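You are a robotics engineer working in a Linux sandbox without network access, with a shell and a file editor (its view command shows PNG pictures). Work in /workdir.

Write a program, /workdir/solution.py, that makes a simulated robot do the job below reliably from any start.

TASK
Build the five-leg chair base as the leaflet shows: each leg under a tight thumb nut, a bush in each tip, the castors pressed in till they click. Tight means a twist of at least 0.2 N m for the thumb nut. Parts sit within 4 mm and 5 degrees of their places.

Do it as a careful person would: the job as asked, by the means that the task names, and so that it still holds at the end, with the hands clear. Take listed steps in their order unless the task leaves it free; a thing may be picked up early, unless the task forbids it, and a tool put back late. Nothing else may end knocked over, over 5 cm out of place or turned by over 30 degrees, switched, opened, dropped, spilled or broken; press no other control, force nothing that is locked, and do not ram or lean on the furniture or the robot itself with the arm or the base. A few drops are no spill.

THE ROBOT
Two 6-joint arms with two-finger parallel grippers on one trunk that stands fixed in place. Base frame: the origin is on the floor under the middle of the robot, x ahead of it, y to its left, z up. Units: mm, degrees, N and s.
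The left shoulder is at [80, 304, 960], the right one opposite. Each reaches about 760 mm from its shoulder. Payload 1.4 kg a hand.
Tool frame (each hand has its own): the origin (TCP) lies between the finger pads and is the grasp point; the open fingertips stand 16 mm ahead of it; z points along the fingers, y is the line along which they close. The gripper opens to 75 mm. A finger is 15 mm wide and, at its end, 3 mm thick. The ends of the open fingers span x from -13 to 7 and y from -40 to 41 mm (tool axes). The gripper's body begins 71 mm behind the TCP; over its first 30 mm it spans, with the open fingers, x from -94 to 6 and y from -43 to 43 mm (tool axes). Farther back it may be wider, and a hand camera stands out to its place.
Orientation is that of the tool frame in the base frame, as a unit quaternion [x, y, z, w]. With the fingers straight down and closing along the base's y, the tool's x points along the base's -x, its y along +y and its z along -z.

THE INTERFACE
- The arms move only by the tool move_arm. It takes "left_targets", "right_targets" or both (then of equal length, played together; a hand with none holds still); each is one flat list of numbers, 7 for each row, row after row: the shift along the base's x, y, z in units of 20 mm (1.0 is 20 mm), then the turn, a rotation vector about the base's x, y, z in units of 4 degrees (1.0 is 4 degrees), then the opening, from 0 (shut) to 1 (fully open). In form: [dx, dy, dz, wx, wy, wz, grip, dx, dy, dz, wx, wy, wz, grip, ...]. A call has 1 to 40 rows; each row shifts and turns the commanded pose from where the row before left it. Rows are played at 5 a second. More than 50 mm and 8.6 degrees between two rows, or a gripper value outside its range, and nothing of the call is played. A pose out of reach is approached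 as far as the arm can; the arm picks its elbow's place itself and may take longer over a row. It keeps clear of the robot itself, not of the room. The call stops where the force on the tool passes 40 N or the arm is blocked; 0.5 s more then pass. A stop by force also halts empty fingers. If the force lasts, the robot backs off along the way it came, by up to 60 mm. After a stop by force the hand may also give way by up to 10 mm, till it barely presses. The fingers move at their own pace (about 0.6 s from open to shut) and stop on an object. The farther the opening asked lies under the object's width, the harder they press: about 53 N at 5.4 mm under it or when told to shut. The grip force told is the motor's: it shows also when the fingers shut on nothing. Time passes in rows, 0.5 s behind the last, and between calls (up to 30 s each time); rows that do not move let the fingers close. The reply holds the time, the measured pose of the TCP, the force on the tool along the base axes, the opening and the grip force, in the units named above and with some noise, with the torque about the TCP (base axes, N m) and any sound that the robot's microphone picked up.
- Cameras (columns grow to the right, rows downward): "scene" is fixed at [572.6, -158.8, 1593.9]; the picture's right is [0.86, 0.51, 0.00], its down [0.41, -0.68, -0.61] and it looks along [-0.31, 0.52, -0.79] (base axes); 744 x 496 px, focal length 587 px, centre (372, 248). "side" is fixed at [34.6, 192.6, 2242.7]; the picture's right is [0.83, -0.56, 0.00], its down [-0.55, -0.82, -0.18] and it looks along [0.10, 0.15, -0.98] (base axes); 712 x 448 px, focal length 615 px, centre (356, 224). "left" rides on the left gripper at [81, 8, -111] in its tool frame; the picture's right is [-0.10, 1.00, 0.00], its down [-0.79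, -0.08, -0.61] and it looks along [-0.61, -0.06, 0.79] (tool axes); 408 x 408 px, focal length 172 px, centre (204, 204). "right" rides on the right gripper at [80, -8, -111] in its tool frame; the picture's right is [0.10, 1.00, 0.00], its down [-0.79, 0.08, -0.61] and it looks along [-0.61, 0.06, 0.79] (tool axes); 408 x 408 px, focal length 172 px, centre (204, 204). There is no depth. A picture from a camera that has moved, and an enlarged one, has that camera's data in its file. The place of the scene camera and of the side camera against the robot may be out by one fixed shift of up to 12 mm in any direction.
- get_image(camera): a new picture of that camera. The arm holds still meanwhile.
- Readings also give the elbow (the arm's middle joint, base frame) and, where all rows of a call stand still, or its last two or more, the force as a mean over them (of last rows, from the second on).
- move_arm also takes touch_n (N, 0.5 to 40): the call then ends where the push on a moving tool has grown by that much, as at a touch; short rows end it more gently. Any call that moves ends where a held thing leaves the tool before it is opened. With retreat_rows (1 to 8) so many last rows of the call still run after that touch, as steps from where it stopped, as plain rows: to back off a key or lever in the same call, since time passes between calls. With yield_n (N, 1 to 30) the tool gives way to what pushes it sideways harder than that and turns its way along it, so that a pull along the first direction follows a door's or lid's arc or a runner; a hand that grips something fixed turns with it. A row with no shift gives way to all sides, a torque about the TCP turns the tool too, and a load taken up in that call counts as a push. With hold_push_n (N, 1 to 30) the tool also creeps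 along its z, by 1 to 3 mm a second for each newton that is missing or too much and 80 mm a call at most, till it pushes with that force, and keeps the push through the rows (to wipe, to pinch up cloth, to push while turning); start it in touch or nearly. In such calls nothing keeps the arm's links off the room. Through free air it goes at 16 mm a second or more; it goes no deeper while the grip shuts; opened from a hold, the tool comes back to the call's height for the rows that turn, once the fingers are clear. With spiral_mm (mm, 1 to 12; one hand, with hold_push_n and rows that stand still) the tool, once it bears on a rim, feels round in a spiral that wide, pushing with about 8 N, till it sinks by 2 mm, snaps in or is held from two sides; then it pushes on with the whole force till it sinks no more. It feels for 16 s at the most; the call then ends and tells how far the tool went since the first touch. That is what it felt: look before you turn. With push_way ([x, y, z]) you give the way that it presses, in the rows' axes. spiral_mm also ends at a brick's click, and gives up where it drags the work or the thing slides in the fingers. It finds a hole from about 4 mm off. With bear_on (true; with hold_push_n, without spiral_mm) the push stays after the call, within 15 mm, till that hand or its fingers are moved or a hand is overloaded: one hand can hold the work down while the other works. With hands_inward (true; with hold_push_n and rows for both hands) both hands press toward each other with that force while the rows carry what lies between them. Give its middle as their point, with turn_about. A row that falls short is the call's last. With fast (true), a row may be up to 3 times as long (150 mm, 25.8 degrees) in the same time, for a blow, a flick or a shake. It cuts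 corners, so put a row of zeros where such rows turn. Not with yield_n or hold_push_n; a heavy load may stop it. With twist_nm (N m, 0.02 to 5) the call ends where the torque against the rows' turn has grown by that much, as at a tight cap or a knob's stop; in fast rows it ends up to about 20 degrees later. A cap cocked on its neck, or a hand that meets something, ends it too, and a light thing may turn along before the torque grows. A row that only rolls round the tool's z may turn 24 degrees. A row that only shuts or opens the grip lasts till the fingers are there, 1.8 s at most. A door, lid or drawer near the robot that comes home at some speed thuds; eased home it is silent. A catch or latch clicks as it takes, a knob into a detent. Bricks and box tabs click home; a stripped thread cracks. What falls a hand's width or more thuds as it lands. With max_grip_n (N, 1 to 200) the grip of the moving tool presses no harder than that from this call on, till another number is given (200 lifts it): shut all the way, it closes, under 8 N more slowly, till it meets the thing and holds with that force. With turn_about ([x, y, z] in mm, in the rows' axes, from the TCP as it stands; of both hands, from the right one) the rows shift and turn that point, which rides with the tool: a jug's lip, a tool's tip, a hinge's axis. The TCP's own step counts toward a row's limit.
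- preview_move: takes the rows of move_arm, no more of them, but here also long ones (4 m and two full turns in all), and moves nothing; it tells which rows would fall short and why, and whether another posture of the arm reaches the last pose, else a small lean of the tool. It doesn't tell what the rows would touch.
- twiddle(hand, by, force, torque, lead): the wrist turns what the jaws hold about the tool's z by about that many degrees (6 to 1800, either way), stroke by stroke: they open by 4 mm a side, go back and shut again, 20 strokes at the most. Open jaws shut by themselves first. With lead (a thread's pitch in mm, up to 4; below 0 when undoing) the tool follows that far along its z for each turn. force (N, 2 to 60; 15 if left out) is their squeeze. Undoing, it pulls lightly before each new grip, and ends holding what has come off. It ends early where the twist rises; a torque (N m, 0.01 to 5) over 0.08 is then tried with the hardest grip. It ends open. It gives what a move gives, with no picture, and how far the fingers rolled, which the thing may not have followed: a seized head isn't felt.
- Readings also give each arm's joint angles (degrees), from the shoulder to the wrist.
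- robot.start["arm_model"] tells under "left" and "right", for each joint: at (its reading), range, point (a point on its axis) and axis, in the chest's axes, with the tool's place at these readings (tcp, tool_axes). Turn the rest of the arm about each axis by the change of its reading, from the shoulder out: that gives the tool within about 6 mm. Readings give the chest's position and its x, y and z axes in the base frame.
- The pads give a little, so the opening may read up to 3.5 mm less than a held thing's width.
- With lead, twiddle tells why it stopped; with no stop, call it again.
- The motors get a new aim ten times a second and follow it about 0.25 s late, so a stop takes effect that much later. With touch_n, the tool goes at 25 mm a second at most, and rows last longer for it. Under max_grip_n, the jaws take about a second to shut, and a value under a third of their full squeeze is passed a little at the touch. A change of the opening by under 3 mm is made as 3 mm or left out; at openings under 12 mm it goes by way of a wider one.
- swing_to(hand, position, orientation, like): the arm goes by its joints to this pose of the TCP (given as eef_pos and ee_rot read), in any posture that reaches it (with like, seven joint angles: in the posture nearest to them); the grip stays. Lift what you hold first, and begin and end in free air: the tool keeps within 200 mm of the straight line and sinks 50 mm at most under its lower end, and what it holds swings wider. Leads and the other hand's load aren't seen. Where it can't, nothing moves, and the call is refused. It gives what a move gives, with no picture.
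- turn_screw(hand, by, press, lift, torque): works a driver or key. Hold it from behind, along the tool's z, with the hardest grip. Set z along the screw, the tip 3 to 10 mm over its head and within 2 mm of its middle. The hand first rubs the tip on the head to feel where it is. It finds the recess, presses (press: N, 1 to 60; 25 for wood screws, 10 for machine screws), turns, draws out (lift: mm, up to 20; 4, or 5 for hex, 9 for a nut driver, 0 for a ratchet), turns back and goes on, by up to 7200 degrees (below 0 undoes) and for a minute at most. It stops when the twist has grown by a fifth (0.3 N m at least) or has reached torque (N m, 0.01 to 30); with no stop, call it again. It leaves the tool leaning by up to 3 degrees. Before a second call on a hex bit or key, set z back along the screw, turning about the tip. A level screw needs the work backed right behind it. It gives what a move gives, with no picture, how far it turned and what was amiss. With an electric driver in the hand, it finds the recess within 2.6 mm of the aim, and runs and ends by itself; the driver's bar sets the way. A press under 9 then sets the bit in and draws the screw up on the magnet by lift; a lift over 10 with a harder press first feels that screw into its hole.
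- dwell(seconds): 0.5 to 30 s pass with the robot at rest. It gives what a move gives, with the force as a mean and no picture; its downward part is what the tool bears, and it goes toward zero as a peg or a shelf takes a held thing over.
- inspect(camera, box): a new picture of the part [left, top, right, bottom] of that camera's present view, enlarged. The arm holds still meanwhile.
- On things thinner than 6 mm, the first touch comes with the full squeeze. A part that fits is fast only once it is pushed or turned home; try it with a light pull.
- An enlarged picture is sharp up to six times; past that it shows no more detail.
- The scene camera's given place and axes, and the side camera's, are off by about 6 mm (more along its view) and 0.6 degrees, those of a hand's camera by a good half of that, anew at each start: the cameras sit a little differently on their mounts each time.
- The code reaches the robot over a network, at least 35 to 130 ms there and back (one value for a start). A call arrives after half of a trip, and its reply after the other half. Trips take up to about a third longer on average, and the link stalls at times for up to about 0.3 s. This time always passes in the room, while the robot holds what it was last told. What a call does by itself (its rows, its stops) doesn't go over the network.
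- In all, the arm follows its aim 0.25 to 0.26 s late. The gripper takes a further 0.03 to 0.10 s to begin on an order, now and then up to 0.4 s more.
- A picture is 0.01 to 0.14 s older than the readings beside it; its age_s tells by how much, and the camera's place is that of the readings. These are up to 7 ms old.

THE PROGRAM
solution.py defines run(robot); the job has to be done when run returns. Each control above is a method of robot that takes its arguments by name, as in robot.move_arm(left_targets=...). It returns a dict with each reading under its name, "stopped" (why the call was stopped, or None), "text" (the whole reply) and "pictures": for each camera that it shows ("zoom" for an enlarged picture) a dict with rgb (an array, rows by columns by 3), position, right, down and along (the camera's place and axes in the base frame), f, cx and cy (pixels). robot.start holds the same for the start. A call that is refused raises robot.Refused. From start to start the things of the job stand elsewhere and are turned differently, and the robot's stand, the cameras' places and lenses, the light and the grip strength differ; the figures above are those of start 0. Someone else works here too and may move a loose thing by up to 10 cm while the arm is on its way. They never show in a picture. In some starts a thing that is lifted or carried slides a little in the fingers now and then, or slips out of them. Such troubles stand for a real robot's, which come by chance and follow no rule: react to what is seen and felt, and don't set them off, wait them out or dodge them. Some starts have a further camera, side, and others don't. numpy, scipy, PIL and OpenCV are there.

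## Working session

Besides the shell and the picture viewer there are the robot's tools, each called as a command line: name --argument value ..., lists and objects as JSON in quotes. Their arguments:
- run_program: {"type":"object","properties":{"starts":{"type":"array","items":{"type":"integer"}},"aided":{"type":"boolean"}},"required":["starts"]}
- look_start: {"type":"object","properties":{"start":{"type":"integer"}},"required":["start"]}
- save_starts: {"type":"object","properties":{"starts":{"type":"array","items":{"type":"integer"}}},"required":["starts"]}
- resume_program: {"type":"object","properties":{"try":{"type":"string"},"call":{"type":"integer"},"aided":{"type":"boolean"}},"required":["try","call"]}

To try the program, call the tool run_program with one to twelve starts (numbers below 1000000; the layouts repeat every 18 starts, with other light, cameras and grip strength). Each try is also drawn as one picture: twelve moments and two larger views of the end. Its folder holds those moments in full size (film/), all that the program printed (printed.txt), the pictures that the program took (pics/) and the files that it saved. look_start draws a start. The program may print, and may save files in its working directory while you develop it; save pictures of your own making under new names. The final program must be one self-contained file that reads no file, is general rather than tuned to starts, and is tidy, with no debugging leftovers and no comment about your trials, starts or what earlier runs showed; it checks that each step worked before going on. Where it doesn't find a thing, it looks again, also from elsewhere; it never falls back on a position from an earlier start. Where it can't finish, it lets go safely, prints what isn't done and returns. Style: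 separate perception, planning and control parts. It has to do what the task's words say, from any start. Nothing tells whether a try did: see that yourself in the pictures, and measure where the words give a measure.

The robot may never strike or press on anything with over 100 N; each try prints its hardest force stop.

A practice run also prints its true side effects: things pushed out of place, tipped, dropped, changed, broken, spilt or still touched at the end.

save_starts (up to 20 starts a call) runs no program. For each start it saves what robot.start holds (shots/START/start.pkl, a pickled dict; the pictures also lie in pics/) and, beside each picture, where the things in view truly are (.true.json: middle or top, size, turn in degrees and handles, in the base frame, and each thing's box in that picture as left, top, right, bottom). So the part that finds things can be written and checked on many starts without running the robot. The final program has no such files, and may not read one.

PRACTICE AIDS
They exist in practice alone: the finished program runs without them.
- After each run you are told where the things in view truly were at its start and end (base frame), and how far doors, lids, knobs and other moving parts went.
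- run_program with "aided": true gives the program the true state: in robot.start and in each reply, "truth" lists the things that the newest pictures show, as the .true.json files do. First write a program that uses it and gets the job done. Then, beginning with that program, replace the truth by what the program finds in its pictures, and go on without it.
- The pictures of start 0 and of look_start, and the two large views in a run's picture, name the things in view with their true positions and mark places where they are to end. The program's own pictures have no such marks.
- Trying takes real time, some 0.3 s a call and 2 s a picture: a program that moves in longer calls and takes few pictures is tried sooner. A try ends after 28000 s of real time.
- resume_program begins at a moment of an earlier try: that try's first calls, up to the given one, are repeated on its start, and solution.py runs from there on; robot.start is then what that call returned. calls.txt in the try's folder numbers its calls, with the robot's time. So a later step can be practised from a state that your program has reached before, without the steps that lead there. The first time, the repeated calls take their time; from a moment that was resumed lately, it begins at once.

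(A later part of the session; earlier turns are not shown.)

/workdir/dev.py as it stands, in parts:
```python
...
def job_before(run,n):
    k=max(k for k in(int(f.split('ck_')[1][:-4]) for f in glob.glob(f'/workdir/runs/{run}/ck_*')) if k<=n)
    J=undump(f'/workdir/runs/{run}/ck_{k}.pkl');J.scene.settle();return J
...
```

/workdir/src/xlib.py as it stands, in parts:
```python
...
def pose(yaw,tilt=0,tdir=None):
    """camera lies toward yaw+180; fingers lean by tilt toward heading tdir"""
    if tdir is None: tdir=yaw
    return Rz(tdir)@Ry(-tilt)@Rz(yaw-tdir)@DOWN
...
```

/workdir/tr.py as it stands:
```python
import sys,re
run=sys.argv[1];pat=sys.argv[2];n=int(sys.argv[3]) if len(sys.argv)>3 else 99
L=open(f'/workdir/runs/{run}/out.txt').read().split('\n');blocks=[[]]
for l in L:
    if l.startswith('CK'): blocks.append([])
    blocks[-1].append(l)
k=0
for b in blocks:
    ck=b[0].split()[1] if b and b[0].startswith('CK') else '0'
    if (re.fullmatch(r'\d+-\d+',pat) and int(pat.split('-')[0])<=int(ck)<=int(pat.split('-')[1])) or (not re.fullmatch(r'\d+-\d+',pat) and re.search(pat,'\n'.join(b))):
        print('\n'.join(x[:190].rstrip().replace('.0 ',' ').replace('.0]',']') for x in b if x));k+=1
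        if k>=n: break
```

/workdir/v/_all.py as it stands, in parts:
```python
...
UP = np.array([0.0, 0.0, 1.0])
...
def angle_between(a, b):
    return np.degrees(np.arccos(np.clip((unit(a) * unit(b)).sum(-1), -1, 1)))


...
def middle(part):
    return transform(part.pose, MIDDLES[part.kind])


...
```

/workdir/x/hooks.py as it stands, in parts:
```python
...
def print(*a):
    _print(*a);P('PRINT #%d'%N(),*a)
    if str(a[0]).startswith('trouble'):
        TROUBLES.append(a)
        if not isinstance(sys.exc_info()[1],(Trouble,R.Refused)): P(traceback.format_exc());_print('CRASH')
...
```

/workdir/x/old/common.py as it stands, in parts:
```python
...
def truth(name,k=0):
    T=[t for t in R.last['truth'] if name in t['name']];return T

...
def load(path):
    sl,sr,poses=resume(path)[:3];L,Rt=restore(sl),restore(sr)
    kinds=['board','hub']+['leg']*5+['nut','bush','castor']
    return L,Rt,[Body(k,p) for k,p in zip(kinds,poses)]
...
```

```bash
cd /workdir; ls -l --time-style=+%H:%M runs/051*/log.pkl runs/051*/ck_1[01][0-9].pkl | awk '{print $6,$7}' | tr '\n' ' '; echo; python tr.py 051_start78 'PRINT|MOVE' | grep -v "seat #\|held #\|lower #" | cut -c1-150 | head -150
```

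```text
07:08 runs/051_start72/ck_107.pkl 08:44 runs/051_start72/log.pkl 07:07 runs/051_start74/ck_115.pkl 08:35 runs/051_start74/log.pkl 07:08 runs/051_start78/ck_115.pkl 09:42 runs/051_start78/log.pkl 07:08 runs/051_start80/ck_115.pkl 09:00 runs/051_start80/log.pkl 07:08 runs/051_start82/ck_115.pkl 09:04 runs/051_start82/log.pkl 07:08 runs/051_start85/ck_115.pkl 08:53 runs/051_start85/log.pkl 07:08 runs/051_start86/ck_115.pkl 09:31 runs/051_start86/log.pkl 07:08 runs/051_start88/ck_111.pkl 08:48 runs/051_start88/log.pkl 07:08 runs/051_start89/ck_115.pkl 08:34 runs/051_start89/log.pkl 
CK 142 t279 cpu116
MOVE Pick leg [352 583 755] t0 118/0.90 c3 l t0 J5-2 J6+36 el67 op43
  recheck #145 True 1.00 [-3.9 -0.5 0 0 0 0.1]
  grasp w24.5/24.8 [0.7 0 -0.5 0 -0 -0]
  dest 4 [435. 171. 770.] t0 l t1 J5-2 J6+76 el98
  peck #159 IN aside [0 0] at [0.2 0.6 32.4] h 25.9 end [0.3 0.5] Fz2 el95 [-2.4 2.9 -5.4] [1.3 1.2 -0.1] [0.2 0.6 0.4]
  sink #163 h1.3 [-0.2 0.6 0.4 0 -0] Fz4
  occupant #169 leg 4 0.85 home [-0.2 0.6 -0.2 0 -0.6 0.1]
CK 169 t319 cpu120
MOVE Pick leg [416 583 755] t0 129/0.88 c4 l t10 J5+5 J6+44 el63 op43
  recheck #172 True 1.00 [-3.2 -0.4 0 0 0 -0.1]
  grasp w24.5/24.8 [1 0 1.7 0 0.2 0]
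  dest 3 [354. 285. 770.] t0 l t11 J5-2 J6-1 el119
  peck #184 IN aside [0 0] at [1.3 0.1 30.8] h 27 end [0.8 0.7] Fz3 el116 [0.3 0.4 -1.3] [1.3 0.1 -1.2]
  sink #189 h1.2 [0.5 0.8 0.3 0.3 -0.1] Fz6
  occupant #194 leg 3 0.84 home [-0.4 0.4 0.3 -0.1 -0.1 -0.2]
CK 194 t360 cpu124
MOVE Pick leg [480 584 755] t0 114/0.91 c6 l t20 J5+14 J6+50 el51 op43
  recheck #197 True 1.00 [-0.3 -0.4 0 0 0 0]
  grasp w24.5/24.8 [2 0 0.7 -0 0.2 -0]
  dest 2 [438. 397. 770.] t0 l t21 J5-23 J6-87 el100
  !! move_arm #203 stopped in row 8 (left hand): the held thing left the tool; the commanded pose is now the measured one []
PRINT #204 trouble: the leg slipped out of the fingers
  occupant #216 leg 2 0.36 NOT [-1.1 -1.1 6.1 1 -0.1 -5.3]
  occupant #220 leg 2 0.39 NOT [-0.9 -1.2 10.6 0 -0 5.2]
survey #230 1 missing [1, 0, 0, 0] weak ['nut [761 -45 746] t0 58/0.68']
survey #240 1 missing [1, 0, -1, 0] weak ['nut [761 -45 746] t0 58/0.68']
CK 240 t432 cpu171
MOVE Pick leg [543 584 755] t0 139/0.87 c11 l t20 J5+16 J6-117 el47 op43
  recheck #243 True 0.93 [0.3 -0.4 0 0 0 0.3]
  grasp w24.5/24.8 [-1.3 0 2 0 0.1 0]
  dest 2 [438. 397. 770.] t0 l t19 J5-20 J6+78 el98
  peck #256 IN aside [0 0] at [-0.2 0.3 29.8] h 24.2 end [-0.8 0.3] Fz2 el96 [-1.5 1.6 -4.4] [-0.2 0.3 -2.2]
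  sink #262 h13.1 [-0 1 0.2 0 0.5] Fz10
  occupant #268 leg 2 0.85 NOT [0.4 -0.4 14 0.5 0.2 -1.2]
PRINT #268 trouble: the leg does not sit at its place
  occupant #279 leg 2 0.84 NOT [-0.7 -0.7 17.7 2 0.3 -1.8]
  occupant #283 leg 2 0.72 NOT [0.8 -0 11.9 2.6 0.3 -1.4]
survey #293 1 missing [1, 0, -1, 0] weak ['nut [761 -45 746] t0 58/0.68']
survey #303 1 missing [0, 0, -1, 0] weak ['nut [761 -45 746] t0 58/0.68', 'leg [425 384 778] t96 40/0.61']
CK 303 t575 cpu225
MOVE NoneType
  occupant #307 leg 0 0.23 NOT [-0.2 -0.4 -0.6 0.1 -0.1 -25.9]
  occupant #311 leg 0 0.27 home [-1.1 1.8 0.4 -0 0.1 -0.7]
  occupant #315 leg 1 0.19 home [-0.7 -1.6 -0 0.2 0.1 0.2]
  occupant #319 leg 1 0.22 home [-0.9 -0.3 -2.2 -0.3 0.7 0.5]
  occupant #323 leg 2 0.75 NOT [-1.1 -1.1 17.9 1.5 0.5 -2]
  occupant #327 leg 2 0.52 NOT [0.2 0.6 12.9 -0.4 0.1 -0.4]
survey #397 8 missing [2, 0, 0, 0] weak []
CK 397 t758 cpu593
MOVE Pick leg [608 585 755] t0 117/0.92 c19 l t51 J5+35 J6+45 el51 op43
  recheck #400 True 0.90 [0.6 0.6 0 0 0 -0]
  grasp w24.8/24.8 [1.9 0 -1.6 0 0.6 0]
  dest None [323. 575. 751.] t3 l t60 J5-5 J6-3 el146
  recheck #417 True 1.00 [-8.9 -16.4 -0.8 2 -0.5 0.7]
CK 417 t821 cpu599
MOVE Pick leg [314 558 761] t1 117/1.00 c4 l t1 J5-1 J6-2 el75 op43
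  recheck #420 True 0.98 [7.3 12.2 -2.8 -1.2 1.3 0.3]
  grasp w43.4/24.8 replan
CK 420 t828 cpu600
MOVE Pick leg [322 570 758] t3 117/0.98 c4 l t3 J5-1 J6-2 el66 op43
  recheck #423 True 0.96 [0.5 0.1 0 0 0 -0.1]
  grasp w24.5/24.8 [1.3 0 0.3 0 0.3 0]
  !! move_arm #427 stopped in row 6 (left hand): the held thing left the tool; the commanded pose is now the measured one []
PRINT #428 trouble: the leg slipped out of the fingers
survey #444 1 missing [2, 0, 0, 0] weak []
survey #454 1 missing [2, 0, 0, 0] weak ['leg [332 570 746] t180 64/0.66']
CK 454 t873 cpu639
MOVE NoneType
  occupant #458 leg 0 0.21 NOT [-0.5 -0.2 -0.8 0.1 -0.2 -25.8]
  occupant #462 leg 0 0.25 home [-0.6 1.1 -0.1 0.1 -0.1 -0.5]
  occupant #466 leg 1 0.24 home [-0.8 -1.3 0 0.1 0.2 0.8]
  occupant #470 leg 1 0.25 NOT [-0 0.4 -0.7 0 0.1 21.2]
  occupant #474 leg 2 0.24 NOT [-2.9 -1.7 0.4 1.6 -0 -0.9]
  occupant #478 leg 2 0.32 NOT [-0.4 -0.4 13.8 0.5 0.1 5.5]
survey #572 8 missing [2, 0, 0, 0] weak []
CK 572 t1082 cpu1055
MOVE Pick leg [325 572 755] t0 95/0.78 c7 l t20 J5-2 J6-2 el103 op43
  recheck #575 True 1.00 [0.1 0.1 0 0 0 0]
  grasp w24.5/24.8 [-0.1 0 -0.3 -0 -0.1 -0]
  dest 2 [438. 397. 770.] t0 l t20 J5-22 J6-87 el100
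  peck #589 -- aside [0 0] at [1.7 -0.7 35.2] h 34 end [2.3 -0.2] Fz6 el97 [-1.9 -0.1 -3] [-0.9 0.6 -2.6] [1.7 -0.7 3.2]
  peck #592 -- aside [0 0] at [0.3 -0.4 35.3] h 33.8 33.2 end [2 0.6] Fz10 el97 [0.3 -0.4 3.3]
  peck #597 -- aside [-0.5 1] at [-0.6 2.1 34.8] h 33.3 end [0.6 2.4] Fz6 el97 [0.5 0.3 1.2] [-0.1 1.1 2.8]
  peck #599 -- aside [-0.5 0] at [0.1 -0.1 34.2] h 33.5 end [0.7 0.2] Fz8 el97 [0.6 -0.1 2.2]
  peck #605 -- aside [-1 0] at [-1.3 -0.8 35] h 33.4 32.6 end [0.1 -0.4] Fz9 el98 [-0.1 -0.9 0.1] [-0.3 -0.8 3]
  peck #607 -- aside [-0.5 1.5] at [-0.4 1.6 34.6] h 33.8 end [0.6 2] Fz7 el98 [0.1 0.1 2.6]
  peck #612 -- aside [0.5 -2.5] at [1.9 -2.2 35.3] h 33.9 end [2.7 -1.7] Fz6 el97 [-1.7 0.6 -0.2] [1.4 0.3 3.3]
  peck #614 -- aside [0 -2.5] at [-0 -1.7 34.8] h 33.4 end [0.7 -1.2] Fz6 el98 [-0 0.8 2.8]
  peck #619 -- aside [1 2] at [0.2 2.1 35] h 34.3 end [2.1 2.6] Fz8 el97 [-0.7 -0.3 0.3] [-0.8 0.1 3]
  peck #621 -- aside [-2.5 1.5] at [-3.6 1 35.3] h 34.6 end [-2.8 2.6] Fz8 el98 [-1.1 -0.5 3.3]
  peck #630 -- aside [0 -3.5] at [0.3 -3.4 35] h 33.4 32.9 end [1.5 -3.2] Fz10 el97 [0.3 0 -0.5] [0.8 -0.2 -0.2] [0.3 0.1 3]
  peck #632 -- aside [-1.5 3.5] at [-0.5 2.9 34.5] h 33.7 end [0.4 3.4] Fz6 el97 [1 -0.6 2.5]
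  peck #638 -- aside [2 1.5] at [3.3 0.8 35] h 33.4 32.8 end [4.4 1.7] Fz10 el96 [-0.6 0.1 0.3] [1.3 -0.7 3]
  peck #640 -- aside [-2 -0.5] at [-1.7 1.4 34.4] h 33.3 end [-1 1.4] Fz7 el98 [0.3 1.9 2.4]
PRINT #640 trouble: the leg does not find its way in
  dest None [384. 528. 744.] t0 l t12 J5-0 J6+6 el87
  recheck #655 True 0.99 [-0.2 0.2 0 0 -0 0.1]
  occupant #663 leg 2 0.33 NOT [-0.4 -0.8 9.2 -3 -0.7 2.8]
  occupant #667 leg 2 0.30 NOT [-0.8 -0.4 14.2 0.5 -0.2 5.4]
survey #677 1 missing [1, 0, 0, 0] weak []
survey #687 1 missing [1, -1, 0, 0] weak []
CK 687 t1309 cpu1115
MOVE Pick leg [457 548 753] t1 126/0.86 c5 l t10 J5+0 J6+16 el50 op43
  recheck #690 True 1.00 [0.6 -0.3 0 -0 0 -0.1]
  grasp w24.5/24.8 [1.3 0 1.4 -0 0.3 -0]
  dest 2 [438. 397. 770.] t0 l t11 J5-13 J6-83 el99
  peck #702 -- aside [0 0] at [1.6 -0.3 34.5] h 33.8 end [2.1 0.5] Fz6 el96 [-0.8 -0.8 -2.6] [1.6 -0.3 2.5]
  peck #704 -- aside [-0.5 0] at [-0.6 0.2 34.6] h 33.5 end [-0.1 0.5] Fz6 el97 [-0.1 0.2 2.6]
  peck #709 -- aside [0 -0.5] at [1.4 -0.8 34.2] h 33.6 end [1.7 -0.3] Fz6 el96 [-1 -0.1 -1.3] [1.4 -0.3 2.2]
  peck #711 -- aside [-0.5 1] at [-0.4 1.8 34] h 33.4 end [-0.1 2.1] Fz7 el96 [0.1 0.8 2]
  peck #716 -- aside [-0.5 -1] at [0.5 -0.5 34.5] h 33.5 end [0.9 -0.3] Fz6 el96 [-1.7 -0.4 -0.3] [1 0.5 2.5]
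  peck #718 -- aside [-0.5 -2] at [-0.1 -2.3 34.7] h 33.9 end [0.3 -1.8] Fz6 el96 [0.4 -0.3 2.7]
  peck #723 -- aside [-1 1.5] at [-0.2 2.2 34.9] h 33.8 end [0.6 2.5] Fz6 el96 [-1.4 -0.3 0.3] [0.8 0.7 2.9]
  peck #725 -- aside [-1.5 -0.5] at [-1.1 -0.7 34.5] h 33.8 end [-0.7 -0.4] Fz7 el97 [0.4 -0.2 2.5]
  peck #730 -- aside [1 -3.5] at [1.5 -2.9 34.7] h 33.8 end [2.3 -2.1] Fz5 el96 [-1.5 -0.7 -0.5] [0.5 0.6 2.7]
  peck #732 -- aside [-2 2] at [-1.8 3.3 33.9] h 33.3 end [-1.4 3.6] Fz6 el96 [0.2 1.3 1.9]
  peck #737 -- aside [1.5 2] at [3.2 1.8 34.6] h 33.8 end [3.4 2.1] Fz6 el95 [-1 -1.7 -0.6] [1.7 -0.2 2.6]
  peck #740 -- aside [-2 0.5] at [-2.7 0.5 35.4] h 33.6 33.1 end [-1.5 1.1] Fz10 el97 [-0.7 0 3.4]
  peck #745 -- aside [-0.5 -3.5] at [2.1 -3.4 34.7] h 33.5 end [2.6 -3.2] Fz5 el96 [-2 0.3 0.2] [2.6 0.1 2.7]
  peck #747 -- aside [1 3] at [1.3 3.9 34.8] h 33.6 end [2 4.6] Fz5 el95 [0.3 0.9 2.8]
PRINT #747 trouble: the leg does not find its way in
  dest None [324. 575. 744.] t0 l t11 J5+2 J6+22 el90
PRINT #756 trouble: the hand met something on its way down
  dest None [324. 575. 744.] t0 l t19 J5+6 J6+23 el102
PRINT #765 trouble: the hand met something on its way down
  dest None [324. 575. 744.] t0 l t30 J5+11 J6+23 el114
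PRINT #780 trouble: the hand met something on its way down
  dest None [324. 575. 744.] t0 l t45 J5+19 J6+22 el128
  recheck #800 True 0.94 [-23.2 11.4 9.8 29.3 85.9 -6.9]
  occupant #808 leg 2 0.28 NOT [-0.3 -0.9 11.1 0.2 0.3 32.2]
  occupant #812 leg 2 0.30 NOT [-0.8 -0.6 14 0.7 -0.3 2.8]
survey #822 1 missing [1, -1, 0, 0] weak []
survey #832 1 missing [1, -1, 0, 0] weak []
CK 832 t1598 cpu1182
MOVE Pick leg [389 589 754] t0 107/0.83 c5 l t10 J5-2 J6-1 el64 op43
  recheck #835 True 1.00 [-3.1 -1.9 0 -0 -0 -0.2]
  grasp w24.5/24.8 [-0.9 0 0.2 -0 -0.2 -0]
  dest 2 [438. 397. 770.] t0 l t10 J5-12 J6-82 el100
  peck #846 -- aside [0 0] at [0.1 -0.7 34.1] h 33.2 end [0.5 -0.3] Fz8 el97 [-0 -1.1 -2.2] [0.1 -0.7 2.1]
  peck #848 -- aside [0 0.5] at [0.6 1.9 34] h 33.3 end [0.9 2.1] Fz8 el97 [0.6 1.4 2]
  peck #853 -- aside [0 0] at [1.1 -0.2 34.8] h 33.4 end [2 0.5] Fz7 el96 [-2.1 -0.6 -1.3] [1.1 -0.2 2.8]
  peck #855 -- aside [-1 0.5] at [0.6 0.2 34.2] h 33.4 end [1.1 0.7] Fz6 el97 [1.6 -0.3 2.2]
  peck #861 -- aside [-1 0.5] at [0.5 0.5 35.1] h 33.6 33.1 end [1.7 1] Fz10 el97 [-2.8 0.9 -2.2] [1.5 0 3.1]
  peck #864 -- aside [-1.5 1] at [-2 1.1 35.5] h 33.5 32.9 end [-0.4 1.7] Fz10 el97 [-0.5 0.1 3.5]
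  peck #869 -- aside [0 -2.5] at [1.2 -2.1 34.8] h 34 end [1.8 -1.6] Fz5 el97 [-0.5 -0.2 0.4] [1.2 0.4 2.8]
  peck #871 -- aside [-1 -1.5] at [-0.4 -1.9 34.5] h 34 end [-0 -1.5] Fz5 el97 [0.6 -0.4 2.5]
  peck #876 -- aside [-1 2.5] at [-0.3 2.7 34.1] h 33.6 end [-0.1 3.1] Fz6 el96 [-0.4 0.1 -0.1] [0.7 0.2 2.1]
  peck #878 -- aside [-1.5 -0.5] at [-1.5 -0.6 34.4] h 33.7 end [-1.1 -0.6] Fz6 el97 [0 -0.1 2.4]
  peck #884 -- aside [0.5 -4] at [1.3 -3.4 35.8] h 33.5 33 end [2.7 -3] Fz8 el97 [-2.4 -0.9 -0.6] [0.8 0.6 3.8]
```

```bash
cd /workdir; ls runs/051_start78/o0[23]*; cat im.py; python im.py 051_start78 0216_occ 0268_occ 0283_occ 0323_occ 0663_occ
```

```text
runs/051_start78/o0202_held.jpg
runs/051_start78/o0216_occ.jpg
runs/051_start78/o0220_occ.jpg
runs/051_start78/o0226_obs.jpg
runs/051_start78/o0229_obs.jpg
runs/051_start78/o0236_obs.jpg
runs/051_start78/o0239_obs.jpg
runs/051_start78/o0243_obs.jpg
runs/051_start78/o0249_held.jpg
runs/051_start78/o0254_held.jpg
runs/051_start78/o0254_seat.jpg
runs/051_start78/o0268_occ.jpg
runs/051_start78/o0279_occ.jpg
runs/051_start78/o0283_occ.jpg
runs/051_start78/o0289_obs.jpg
runs/051_start78/o0292_obs.jpg
runs/051_start78/o0299_obs.jpg
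runs/051_start78/o0302_obs.jpg
runs/051_start78/o0307_occ.jpg
runs/051_start78/o0311_occ.jpg
runs/051_start78/o0315_occ.jpg
runs/051_start78/o0319_occ.jpg
runs/051_start78/o0323_occ.jpg
runs/051_start78/o0327_occ.jpg
runs/051_start78/o0347_obs.jpg
runs/051_start78/o0350_obs.jpg
runs/051_start78/o0353_obs.jpg
runs/051_start78/o0356_obs.jpg
runs/051_start78/o0361_obs.jpg
runs/051_start78/o0364_obs.jpg
runs/051_start78/o0367_obs.jpg
runs/051_start78/o0370_obs.jpg
runs/051_start78/o0375_obs.jpg
runs/051_start78/o0378_obs.jpg
runs/051_start78/o0381_obs.jpg
runs/051_start78/o0384_obs.jpg
runs/051_start78/o0387_obs.jpg
runs/051_start78/o0390_obs.jpg
runs/051_start78/o0393_obs.jpg
runs/051_start78/o0396_obs.jpg
import sys,glob,numpy as np
from PIL import Image
run=sys.argv[1];ims=[]
for n in sys.argv[2:]:
    f=sorted(glob.glob(f'/workdir/runs/{run}*/o{n.zfill(4) if n.isdigit() else n}*.jpg'))[-1];ims.append(np.array(Image.open(f).convert('RGB')))
w=max(i.shape[1] for i in ims)
Image.fromarray(np.vstack([np.pad(i,((0,0),(0,w-i.shape[1]),(0,0))) for i in ims])).save('/workdir/v/a.png')
```

View /workdir/v/a.png

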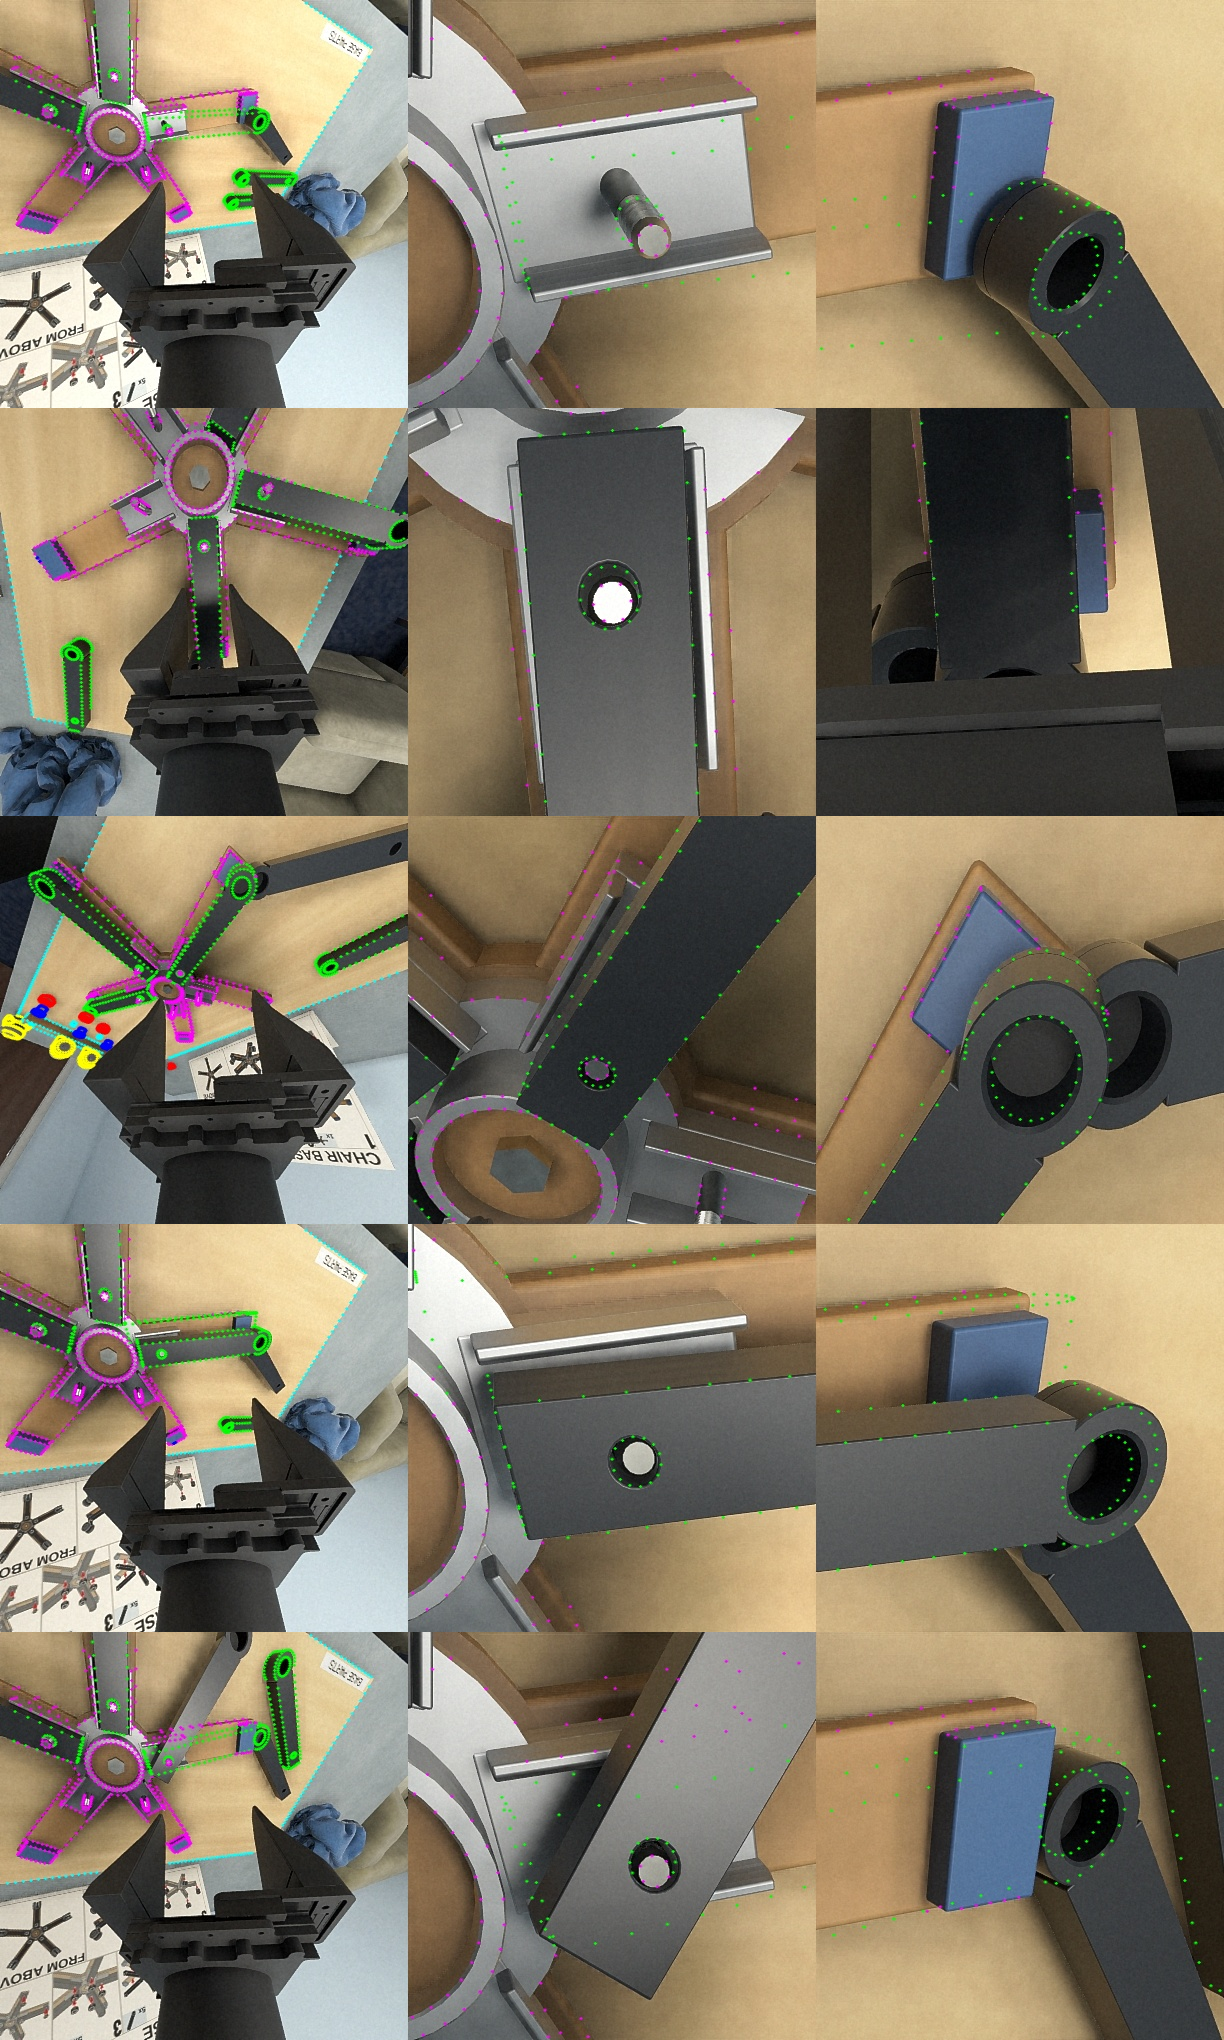

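```bash
cd /workdir; python tr.py 051_start80 'PRINT|NoneType|Drag' | grep -v "seat #\|held #\|lower #\|occupant.* 0\.[0-3]" | cut -c1-170 | head -90; grep "survey" runs/051_start80/out.txt | head -1
```

```text
CK 132 t269 cpu109
MOVE Pick leg [349 510 760] t0 131/0.85 c1 l t0 J5+1 J6+1 el107 op43
  recheck #135 True 0.91 [0.3 2.6 0 0 0 -0]
  grasp w24.3/24.8 [0 0 -0.4 0 -0.2 0]
  dest 2 [541. 261. 775.] t0 l t0 J5+0 J6+35 el64
  !! move_arm #142 stopped in row 4 (left hand): the held thing left the tool; the commanded pose is now the measured one []
PRINT #143 trouble: the leg slipped out of the fingers
survey #169 1 missing [0, 0, 1, 0] weak []
survey #179 1 missing [0, 0, 0, 0] weak ['bush [470 236 802] t77 42/0.65']
CK 179 t341 cpu162
MOVE Pick bush [470 236 802] t77 42/0.65 c2 l t15 J5-11 J6-52 el64 op42
  recheck #182 False 0.65 [2 3 0 0 -0 2.4]
PRINT #182 trouble: the bush is not where it was
survey #197 1 missing [0, 0, 1, 0] weak []
survey #207 1 missing [0, 0, 0, 0] weak ['bush [418 177 787] t77 28/0.56']
CK 238 t488 cpu207
MOVE Pick leg [538 525 760] t0 137/0.90 c4 l t20 J5+19 J6-113 el55 op43
  recheck #241 True 0.95 [0.3 -0.8 0 0 0 0]
  grasp w24.6/24.8 [-0.7 0 -0.8 0 0.1 0]
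  dest 3 [411. 311. 775.] t0 l t18 J5-18 J6+90 el114
  peck #259 IN aside [0 0] at [0.4 -0.3 32.7] h 26.1 end [-0.1 -0.2] Fz2 el112 [-2.3 2.1 -4.2] [-2 0.5 -1.6] [0.4 -0.3 0.7]
  sink #263 h3.7 [-1.3 -0.7 -0 0.6 -0] Fz10
  occupant #269 leg 3 0.87 NOT [0.1 -0.3 4.9 -1.8 -0.7 -0.5]
PRINT #269 trouble: the leg does not sit at its place
survey #290 1 missing [0, 0, 1, 0] weak []
survey #300 1 missing [0, 0, 0, 0] weak ['bush [418 177 787] t77 31/0.60']
CK 300 t585 cpu250
MOVE Pick leg [474 525 760] t0 138/0.91 c5 l t10 J5+9 J6+54 el54 op43
  recheck #303 False 0.91 [1.9 -3.2 0 0 0 -1]
PRINT #303 trouble: the leg is not where it was
survey #318 1 missing [0, 0, 0, 0] weak ['bush [418 177 787] t77 31/0.60']
CK 772 t1800 cpu304
MOVE Pick nut [ 656 -149  760] t0 65/0.75 c33 r t51 J5+36 J6+32 el45 op37
  recheck #777 True 0.72 [1.1 -0.8 0 0 0 0]
  grasp w26.2/26.2 [-0.4 -0 -0.2 -0 -0.2 -0]
  dest None [367. -34. 751.] t0 r t55 J5+40 J6+32 el128
  !! move_arm #784 stopped in row 6 (right hand): the held thing left the tool; the commanded pose is now the measured one []
PRINT #785 trouble: the nut slipped out of the fingers
survey #801 1 missing [0, 0, 0, 0] weak []
CK 801 t1856 cpu317
MOVE NoneType
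survey #879 8 missing [0, 0, 0, 0] weak ['castor [ 421 -193  803] t3 92/0.64']
CK 879 t2006 cpu654
MOVE NoneType
survey #979 8 missing [0, 0, 0, 0] weak []
CK 979 t2189 cpu994
MOVE NoneType
survey #1055 8 missing [0, 0, 0, 0] weak ['bush [686 -59 768] t0 75/0.67']
CK 1055 t2346 cpu1281
MOVE NoneType
CK 1159 t2564 cpu1300
MOVE Pick bush [ 479 -128  768] t0 42/0.78 c18 r t0 J5-4 J6-34 el54 op42
  recheck #1162 False 0.78 [0.1 -0.6 0 0 0 0]
PRINT #1162 trouble: the bush is not where it was
survey #1177 1 missing [0, 0, 0, 0] weak []
CK 1442 t3097 cpu1360
MOVE Pick castor [378 508 776] t47 187/0.91 c11 l t17 J5-8 J6+31 el65 op67
  recheck #1445 True 0.88 [0.4 -0.1 0.5 0.1 -0.2 -0.2]
  grasp w48.3/48.6 [0.8 0 -0.6 0 0.1 0]
  dest 1 [588.  76. 803.] t0 l t30 J5-1 J6-3 el52
  peck #1463 IN aside [0.6 -0.3] at [1.1 -0 23.7] h 13.5 end [-0.2 0.6] Fz3 el47
  sink #1465 h-0.3 [-0.4 -0.3 0.2 -0.1 -0.1] Fz6
  !! move_arm #1467 stopped in row 10 (left hand): the arm was blocked; the commanded pose is now the measured one []
  !! move_arm #1469 stopped in row 11 (left hand): the arm was blocked; the commanded pose is now the measured one []
  !! move_arm #1471 stopped in row 11 (left hand): the arm was blocked; the commanded pose is now the measured one ['heard: snap']
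  press [-0.2 -0.1 0.2] 1/842.5 -2/843.1 3/841.7 1/843.3 3/837.8 -1/841.1 -1/841.7
  occupant #1484 castor 1 0.83 home [0.1 -0.9 1.4 -0.1 0.5 -1]
  occupant #1490 castor 4 0.87 home [-0.6 0.8 1.2 -0.4 -1.3 0.7]
PRINT #1491 not done: 1 of the 5 places lack their nut
PRINT #1491 not done: 1 of the 5 places lack their bush
PRINT #1491 not done: 1 of the 5 places lack their castor
END t3178 cpu1371 rss413
survey #115 8 missing [0, 0, 1, 0] weak []
```

```bash
cd /workdir; cat m/40_parts.py
```

```text
# =============================================================================
# Perception: finding and telling apart the loose parts
# =============================================================================

ORDER = ("leg", "nut", "bush", "castor")
ROUND = ("nut", "bush")
MIDDLES = {"leg": np.array([0, 0, 11.0]), "nut": np.array([0, 0, 11.0]), "bush": np.array([0, 0, 19.0]),
           "castor": CASTOR_AXLE}
SIZES = {"leg": 90.0, "nut": 15.0, "bush": 20.0, "castor": 50.0}       # of a ball round the middle
# The ways in which a part can lie, as a turn and the height of its middle; the handiest comes first.
RESTS = {kind: np.array([shift(z=height) @ turn @ shift(*-MIDDLES[kind]) for turn, height in ways])
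         for kind, ways in {
             "leg": [(turn_x(0), 11), (turn_x(90), 13.2), (turn_x(180), 11), (turn_x(270), 13.2)],
             "nut": [(turn_x(0), 11), (turn_y(90), 13.3), (turn_x(180), 5)],
             "bush": [(turn_x(0), 19), (turn_y(77.3), 12.3), (turn_x(180), 3)],
             "castor": [(turn_y(47.3), 26), (turn_y(-88), 25.6), (turn_x(90), 24.4), (turn_x(-90), 24.4)]}.items()}


def middle(part):
    return transform(part.pose, MIDDLES[part.kind])


def best_views(views, place):
    """Up to four views, each of another camera, that show the surroundings of a place best."""
    ring = place + transform(turn_z(np.arange(0, 360, 30.0))[:, None], [[15, 0, 0], [35, 0, 15]]).reshape(-1, 3)
    rated = [(view.shows(view.project(ring)).mean(), view) for view in views]
    chosen = {}
    for share, view in sorted(rated, key=lambda entry: -entry[0] ** 3 * entry[1].scale(place)):
        if share > 0.6 and len(chosen) < 4:
            chosen.setdefault(view.camera, view)
    return list(chosen.values())


def rate_poses(views, shape, poses, offsets, tolerance):
    """How well a shape's edges agree with the views, for each pose shifted by each offset."""
    scores = np.zeros((len(poses), len(offsets)))
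    marks = transform(poses[::len(poses) // 20 + 1], shape.points[::8])
    place, every = marks.mean((0, 1)), 1 + (len(poses) > 20)
    for view in views:
        if not view.shows(view.project(marks)).any():
            continue
        eyes = transform(inverse(poses), view.camera.position)
        points, tangents = shape.edges(eyes)
        owners, edges = np.indices(points.shape[:2])[:, :, ::every].reshape(2, -1)
        points = points[owners, edges]
        shown = ~blocked(points + CHAMFER_DEPTH * unit(eyes[owners] - points), eyes[owners], shape.solids)
        owners, points, tangents = owners[shown], points[shown], tangents[edges[shown]]
        pixels, _, normals = edge_normals(view, transform(poses[owners], points[:, None])[:, 0],
                                          (poses[owners, :3, :3] @ tangents[..., None])[..., 0])
        responses = view.responses(int(np.clip(round(tolerance * view.scale(place)), 3, 15)))
        rows, columns = responses.shape[1:]
        layers = np.round(heading(normals) / 22.5).astype(int) % 8
        cells = layers * rows * columns + np.floor(pixels).astype(int) @ [1, columns]
        steps = np.round(view.project(place + offsets) - view.project(place)).astype(int) @ [1, columns]
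        values = responses.take(cells[:, None] + steps, mode="clip").astype(np.float32) - 0.15
        values[~view.shows(pixels)] = 0
        scores += every * np.add.reduceat(values, np.searchsorted(owners, np.arange(len(poses))))
    return scores


def best_rated(views, kind, poses, offsets, bonus=0.0):
    """Three distinct poses, out of these shifted by the offsets, at which a part agrees best with the views."""
    shifted, shape = shift(*offsets.T) @ poses[:, None], SHAPES[kind]
    if kind == "leg":       # so long a thing changes its look when it is shifted close to the camera
        poses, offsets = shifted.reshape(-1, 4, 4), np.zeros((1, 3))
    scores = (rate_poses(views, shape, poses, offsets, 2.5).reshape(shifted.shape[:2]) + bonus).ravel()
    shifted = shifted.reshape(-1, 4, 4)
    marks, found = transform(shifted, shape.points[::25]), []
    for _ in range(3):
        found.append(shifted[scores.argmax()])
        scores[length(marks - marks[scores.argmax()]).max(1) < 3.5] = -np.inf
    return found


def stands(kind, pose):
    """Whether a round part has its axis upright, so that its heading does not matter."""
    return kind in ROUND and abs(pose[2, 2]) > 0.99


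def spun(kind, rest, step):
    return turn_z(np.arange(0, 1 if stands(kind, rest) else 360, step)) @ rest


def fit_part(views, kind, pose, freedom, screens):
    """A part fitted from a first guess, with its support; its merit is what it explains less what it lacks."""
    part = Body(kind, pose)
    reach = np.clip(3 * max(view.scale(part.position) for view in views), 4, 10)
    fit = Fit(views, [part], {part: freedom}, (reach, 0.7 * reach, 0.5 * reach, 2, 2), screens)
    above_clutter = rate_poses(views, part.shape, part.pose[None], np.zeros((1, 3)), 3.0)[0, 0]
    part.merit, part.support = (fit.hits[part] - 0.4 * fit.seen[part] + above_clutter) / len(views), fit.support()
    return part


def ways_to_lie(kind):
    """Stacks of poses in which a thing may lie round a spot on the floor; a leg has one end there."""
    if kind == "wheels":
        return [shift(z=25 + 10 * np.sin(np.radians(2 * lean))) @ turn_z(np.arange(0, span, step)) @ turn_x(lean)
                for lean, span, step in ((0, 180, 15), (15, 360, 15), (35, 360, 20), (72, 360, 45), (90, 1, 1))]
    ends, step = ((-69, 69), 5) if kind == "leg" else ((0,), 15)
    return [np.concatenate([spun(kind, shift(end) @ rest, step) for end in ends]) for rest in RESTS[kind]]


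def guesses(views, kind, place, reach, floor):
    """The best pose, with its rating, for each way in which a thing can lie on the floor round this place."""
    step = max(reach / 7, 1.5)
    x, y = grid(*[np.arange(-reach, reach + 0.1, step)] * 2)
    spots = place + np.c_[x, y, 0 * x]
    margins = (2, 22) if kind == "wheels" else (2,)
    offsets = np.unique(np.concatenate([np.c_[x, y, floor.top(spots, m) - place[2]] for m in margins]), axis=0)
    found = []
    for poses in ways_to_lie(kind):
        scores = rate_poses(views, SHAPES[kind], shift(*place) @ poses, offsets, max(3.0, step))
        pose, offset = np.unravel_index(scores.argmax(), scores.shape)
        found.append((scores.max() / len(views), shift(*place + offsets[offset]) @ poses[pose]))
    return sorted(found, key=lambda guess: -guess[0])


def most_telling(parts):
    return max(parts, key=lambda part: part.merit, default=None)


def could_lie(poses, screens):
    """Which poses of a castor have its stem neither buried nor in the air with nothing under it."""
    solids = [solid for body in screens for solid in body.solids()]
    stems = transform(poses, [[0, 0, 3 - CASTOR_STEM], [0, 0, -5], [0, 0, 15]])
    over_axle = stems[:, 0, 2] - transform(poses, CASTOR_AXLE)[:, 2]
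    borne = (abs(poses[:, 2, 1]) > 0.6) | (abs(over_axle + 19) < 12) | inside(stems, solids, 9).any(1)
    return borne & ~inside(stems[:, :2], solids, -3.5).any(1)


def is_racked(poses, screens):
    """Which poses of a castor have it upright in a hole of the rack."""
    holes = np.concatenate([transform(body.pose, RACK_HOLES) for body in screens if body.kind == "board"])
    return (length(poses[..., None, :3, 3] - holes).min(-1) < 5.5) & (poses[..., 2, 2] > 0.96)


def castor_on(views, wheels, screens, held=False):
    """The castor that has its wheels at this pose, by a search for its stem all round the axle."""
    spin, flip = grid(np.arange(0, 360, 5.0), np.array([0, 180]))
    poses = wheels @ turn_y(spin) @ turn_z(flip) @ shift(*-CASTOR_AXLE)
    scores = rate_poses(views, SHAPES["castor"], poses, np.zeros((1, 3)), 3.0)[:, 0]
    if not held:
        racked = is_racked(poses, screens)
        scores += 15 * len(views) * could_lie(poses, screens)
        poses, scores = (poses[racked], scores[racked]) if racked.any() else (poses, scores)
    return most_telling(fit_part(views, "castor", poses[k], loosely(2, 3), screens) for k in np.argsort(-scores)[:3])


def best_guess(views, kind, poses, screens):
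    """Fits guesses as lying just so, and the best of them also as leaning, and returns the best part."""
    if kind == "wheels":
        wheels = most_telling(fit_part(views, kind, pose, loosely(5, 10), screens) for pose in poses)
        wheels = fit_part(views, kind, wheels.pose, loosely(4, 8), screens)
        return castor_on(views, wheels.pose, screens) if wheels.support > 0.4 else wheels
    part = most_telling(fit_part(views, kind, pose, sliding(4, 0 if stands(kind, pose) else 8), screens)
                        for pose in poses)
    if 0.25 < part.support < 0.88:
        leaning = fit_part(views, kind, part.pose, loosely(4, 8), screens)
        if leaning.support > part.support + 0.07 and leaning.merit > 1.1 * part.merit:
            return leaning
    return part


def believable(part, screens):
    """Whether a fitted part shows well enough, and not where another is."""
    others = [solid for body in screens if body.kind in ORDER for solid in body.solids()]
    return (part.kind in ORDER and part.support > (0.6 if part.kind == "leg" else 0.5) and part.merit > 22
            and inside(part.points(), others, 1).mean() < 0.2)


def identify(views, place, floor, screens, again=True):
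    """The part that shows round a place on the floor, or None; a doubtful one is sought again round itself."""
    rated = {thing: guesses(views, thing, place, 32 if thing == "wheels" else 14, floor)
             for thing in ("leg", "nut", "bush", "wheels")}
    enough = max(0.5 * max(found[0][0] for found in rated.values()), 14)
    parts = [best_guess(views, thing, [pose for score, pose in found[:3] if score > 0.75 * found[0][0]], screens)
             for thing, found in rated.items() if found[0][0] > enough]
    best = most_telling(parts)
    if again and best and best.kind in ROUND and 0.4 < best.support < 0.72:
        parts.append(identify(views, np.r_[middle(best)[:2], place[2]], floor, screens, False))
    return most_telling(part for part in parts if part and believable(part, screens))


def refit(views, part, screens):
    """A known part fitted anew, as it lay or, if that tells clearly more, shifted or with its stem elsewhere."""
    if part.kind == "castor":
        found = fit_part(views, "castor", part.pose, np.diag([4, 4, 1, 2, 2, 6]), screens)
        if part.pose[2, 2] > 0.97:
            return found
        other = castor_on(views, found.pose @ shift(*CASTOR_AXLE), screens)
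        better = other.merit > found.merit + 15 and could_lie(other.pose[None], screens)[0]
        return other if better or is_racked(other.pose, screens) else found
    found = best_guess(views, part.kind, [part.pose], screens)
    if found.support > 0.75:
        return found
    x, y = grid(*[np.arange(-14, 14.1, 2.0)] * 2)
    poses = about_upright(middle(part), np.zeros(1) if stands(part.kind, part.pose) else np.arange(-8, 9, 2.0))
    shifted = best_rated(views, part.kind, poses @ part.pose, np.c_[x, y, 0 * x])
    return most_telling([found, best_guess(views, part.kind, shifted, screens)])


def held_part(views, kind, tool, holds, screens):
    """The part in the fingers, from guesses at its pose in the tool frame; if they fit badly, from a search."""
    def fitted(hold, spreads):
        pose = tool @ hold
        for some in (views[:1], views[1:] if kind != "leg" else views)[:len(views)]:
            part = fit_part(some, kind, pose, hinged(pinch, pose[:3, 3], spreads), screens)
            pose = part.pose
        return part

    pinch, close = tool @ shift(z=10), views[1:] or views
    part = most_telling(fitted(hold, [1.5, 1, 1, 0.5, 3 if kind == "castor" else 1.5, 0.5]) for hold in holds)
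    if kind == "castor":        # its body swings round the axle between the wheels
        other = castor_on(close, part.pose @ shift(*CASTOR_AXLE), screens, held=True)
        part = other if other.merit > part.merit + 8 else part
    if part.support > 0.7:
        return part
    x, z = grid(np.arange(-12, 12.1, 2.0), np.arange(-8, 8.1, 2.0))
    spins = np.arange(-180, 180, 6.0) if kind != "leg" else np.arange(-24, 25, 2.0)
    poses = pinch @ turn_y(spins) @ inverse(pinch) @ tool @ holds[0]
    poses = best_rated(close, kind, poses, np.c_[x, 0 * x, z] @ tool[:3, :3].T, -abs(spins[:, None]) / 15)
    other = most_telling(fitted(inverse(tool) @ pose, [3, 1.5, 3, 3, 5, 3]) for pose in poses)
    return other if other.merit > part.merit + 10 and other.support > part.support + 0.08 else part


def has_slid(first_hold, hold):
    slide = difference(inverse(hold), inverse(first_hold))
    return length(slide[:3]) > 8 or length(slide[3:]) > 12


def racked_castor(views, hole, screens):
    """The castor that stands in the rack's hole at this place, or None."""
    poses = shift(*hole - UP) @ turn_z(np.arange(0, 360, 6.0)) @ turn_y(2)
    scores = rate_poses(views, SHAPES["castor"], poses, np.zeros((1, 3)), 3.0)
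    part = fit_part(views, "castor", poses[scores.argmax()], np.diag([0.3, 0.3, 0.1, 1, 1, 6]), screens)
    return part if believable(part, screens) and part.support > 0.55 and length(part.position - hole) < 4 else None


def pegged_bush(views, peg, screens):
    """The bush that stands on the peg at this place, or None."""
    part = fit_part(views, "bush", shift(*peg), sliding(2, 0), screens)
    return part if believable(part, screens) and part.support > 0.6 and length(part.position - peg) < 3 else None


def stir(views, places, solids):
    """How much the views show at each place of edges that run all ways and are not those of the solids."""
    total, count = np.zeros(len(places)), np.zeros(len(places))
    for view in views:
        if view.shows(view.project(places)).mean() < 0.02:
            continue
        covered = view.hidden.copy()
        for solid in solids:
            view.cover(covered, solid_corners(solid), 3)
        across, down = view.slopes()
        products = [(a * b).sum(2) for a, b in ((across, across), (across, down), (down, down))]
        power = products[0] + products[2] + 1e-9
        weight = np.clip((np.sqrt(power) - 0.02) / 0.04, 0, 1) * (covered == 0) / power
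        xx, xy, yy = (cv2.GaussianBlur(product * weight, (0, 0), 8 * view.scale(places.mean(0)))
                      for product in products)
        pixels = view.project(places)
        clear = view.shows(pixels) & (view.sample(covered, pixels[None])[0] == 0)
        weaker_way = (xx + yy) / 2 - np.hypot((xx - yy) / 2, xy)
        total += clear * np.sqrt(np.maximum(view.sample(weaker_way, pixels[None])[0], 0))
        count += clear
    return total / (count + 0.3)


def find_parts(views, scene, centre, half, thorough=False):
    """Finds anew the loose parts in a square round the centre; if thorough, also faint ones and those on the hub."""
    square = inverse(shift(*centre) @ turn_z(heading(scene.board.pose[:3, 0])))
    for part in [part for part in scene.loose if abs(transform(square, middle(part))[:2]).max() < half]:
        near = best_views(views, middle(part))
        if near and scene.place_under(part.kind, part.pose) is None:
            scene.loose.remove(part)
            part = refit(near, part, scene.bodies())
            if believable(part, scene.bodies()) and part.support > 0.62:
                scene.loose.append(part)
    for homes, finder in ((RACK_HOLES, racked_castor), (PEGS, pegged_bush)):
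        for home in transform(scene.board.pose, homes):
            near = abs(transform(square, home)[:2]).max() < half + 20 and best_views(views, home)
            part = near and finder(near, home, scene.bodies())
            scene.loose += [part] if part else []
    x, y = grid(*[np.arange(-half - 12, half + 12.1, 3.0)] * 2)
    places = transform(inverse(square), np.c_[x, y, 0 * x])
    floor = Relief(scene.level - BOARD_THICKNESS).plus([scene.board] + scene.assembly() * thorough)
    places[:, 2] = floor.top(places)
    on_board = transform(inverse(scene.board.pose), places)
    untried, signs = (on_board[:, 0] > -BOARD_HALF[0] - 45) & (on_board[:, 1] < BOARD_HALF[1] + 12), None
    for _ in range(30):
        if signs is None:
            known = [scene.mount, scene.leaflet, *scene.loose] + scene.assembly() * (not thorough)
            solids = scene.board.solids()[1:] + [solid for body in known for solid in body.solids()]
            signs = stir(views, places + 14 * UP, solids)
        best = (signs * untried).argmax()
        if signs[best] * untried[best] < (0.15 if thorough else 0.27):
            return
        untried &= length(places - places[best]) > 20
        near = best_views(views, places[best])
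        part = near and identify(near, places[best], floor, scene.bodies())
        if part:
            scene.loose.append(part)
            signs = None
```

```bash
cd /workdir; cat > t51.py <<'E'
from dev import *
run=sys.argv[1]
for n in map(int,sys.argv[2:]):
    J=job_before(run,n);S=J.scene
    print(n,'fitted',sorted(S.fitted),'\n  ','; '.join('%s %s t%.0f %.0f/%.2f'%(p.kind,middle(p).round().astype(int),angle_between(p.pose[:3,2],UP),p.merit,p.support) for p in sorted(S.loose,key=lambda p:p.kind)))
E
python t51.py 051_start80 115 801 1159; python - <<'E'
import pickle,json,glob
for t in pickle.load(open('/workdir/runs/051_start80/truth.pkl','rb')): print(t['name'],t['centre'],t.get('tilt'),end='; ')
E
ls runs/051_start80 | grep -v "^o[0-9]\|^ck"; ls runs/051_start80/pics | wc -l; ls runs/051_start80/film
```

```text
115 fitted [] 
   bush [686 -59 768] t0 94/0.84; bush [ 308 -100  768] t0 82/0.81; bush [ 369 -105  768] t0 94/0.83; bush [ 728 -167  752] t77 75/0.83; castor [ 574 -200  804] t1 135/0.86; castor [ 650 -200  804] t1 141/0.88; castor [ 267 -139  769] t44 129/0.78; castor [ 466 -160  786] t52 104/0.74; castor [ 420 -197  804] t0 135/0.85; leg [538 525 760] t0 114/0.92; leg [619 549 760] t0 145/0.90; leg [349 510 760] t0 131/0.85; leg [474 525 760] t0 119/0.92; leg [408 407 760] t0 163/0.96; nut [490 -61 760] t0 86/0.82; nut [427 -59 760] t0 86/0.83; nut [296 -58 760] t0 81/0.81; nut [ 656 -149  760] t0 65/0.75; nut [ 557 -150  760] t0 86/0.90
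801 fitted [('leg', 0), ('leg', 1), ('leg', 2), ('leg', 3), ('leg', 4), ('nut', 0), ('nut', 1), ('nut', 3), ('nut', 4)] 
   bush [ 308 -100  768] t0 82/0.81; bush [ 369 -105  768] t0 94/0.83; bush [686 -59 768] t0 93/0.84; bush [ 728 -167  752] t77 84/0.84; bush [ 479 -129  768] t0 40/0.80; castor [ 267 -139  769] t44 129/0.78; castor [ 466 -160  786] t52 104/0.74; castor [ 420 -197  804] t0 135/0.85; castor [ 574 -201  804] t2 132/0.86; castor [ 650 -201  805] t2 127/0.81; nut [ 613 -134  754] t180 86/0.87
1159 fitted [('bush', 0), ('bush', 1), ('bush', 3), ('leg', 0), ('leg', 1), ('leg', 2), ('leg', 3), ('leg', 4), ('nut', 0), ('nut', 1), ('nut', 3), ('nut', 4)] 
   bush [ 728 -168  752] t77 71/0.84; bush [ 479 -128  768] t0 42/0.78; castor [ 574 -201  804] t3 133/0.87; castor [ 650 -201  804] t3 134/0.87; castor [ 468 -160  785] t53 104/0.83; castor [ 422 -192  804] t5 113/0.86; castor [ 266 -138  769] t43 142/0.82; nut [ 613 -134  754] t180 76/0.85
base hub [428.0, 215.0, 779.0] 0; base leg [532.0, 140.0, 786.0] 0; castor bush [394.0, 397.0, 792.0] 0; base leg [397.0, 104.0, 786.0] 0; castor bush [372.0, 40.0, 792.0] 0; base leg [542.0, 279.0, 786.0] 0; castor bush [253.0, 226.0, 792.0] 0; base leg [411.0, 330.0, 786.0] 0; castor bush [719.0, -149.0, 750.0] 77; base leg [322.0, 222.0, 786.0] 0; castor bush [585.0, 96.0, 792.0] 0; thumb nut [426.0, 271.0, 805.0] 0; braked castor [596.0, 87.0, 818.0] 0; thumb nut [420.0, 161.0, 805.0] 0; braked castor [367.0, 27.0, 818.0] 0; thumb nut [486.0, 178.0, 805.0] 0; calls.txt
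film
film.png
log.pkl
out.txt
pics
printed.txt
solution.py
truth.pkl
1278
00_0s.png
01_78s.png
02_147s.png
03_335s.png
04_548s.png
05_915s.png
06_1130s.png
07_1554s.png
08_1842s.png
09_2527s.png
10_2864s.png
11_3179s.png
```

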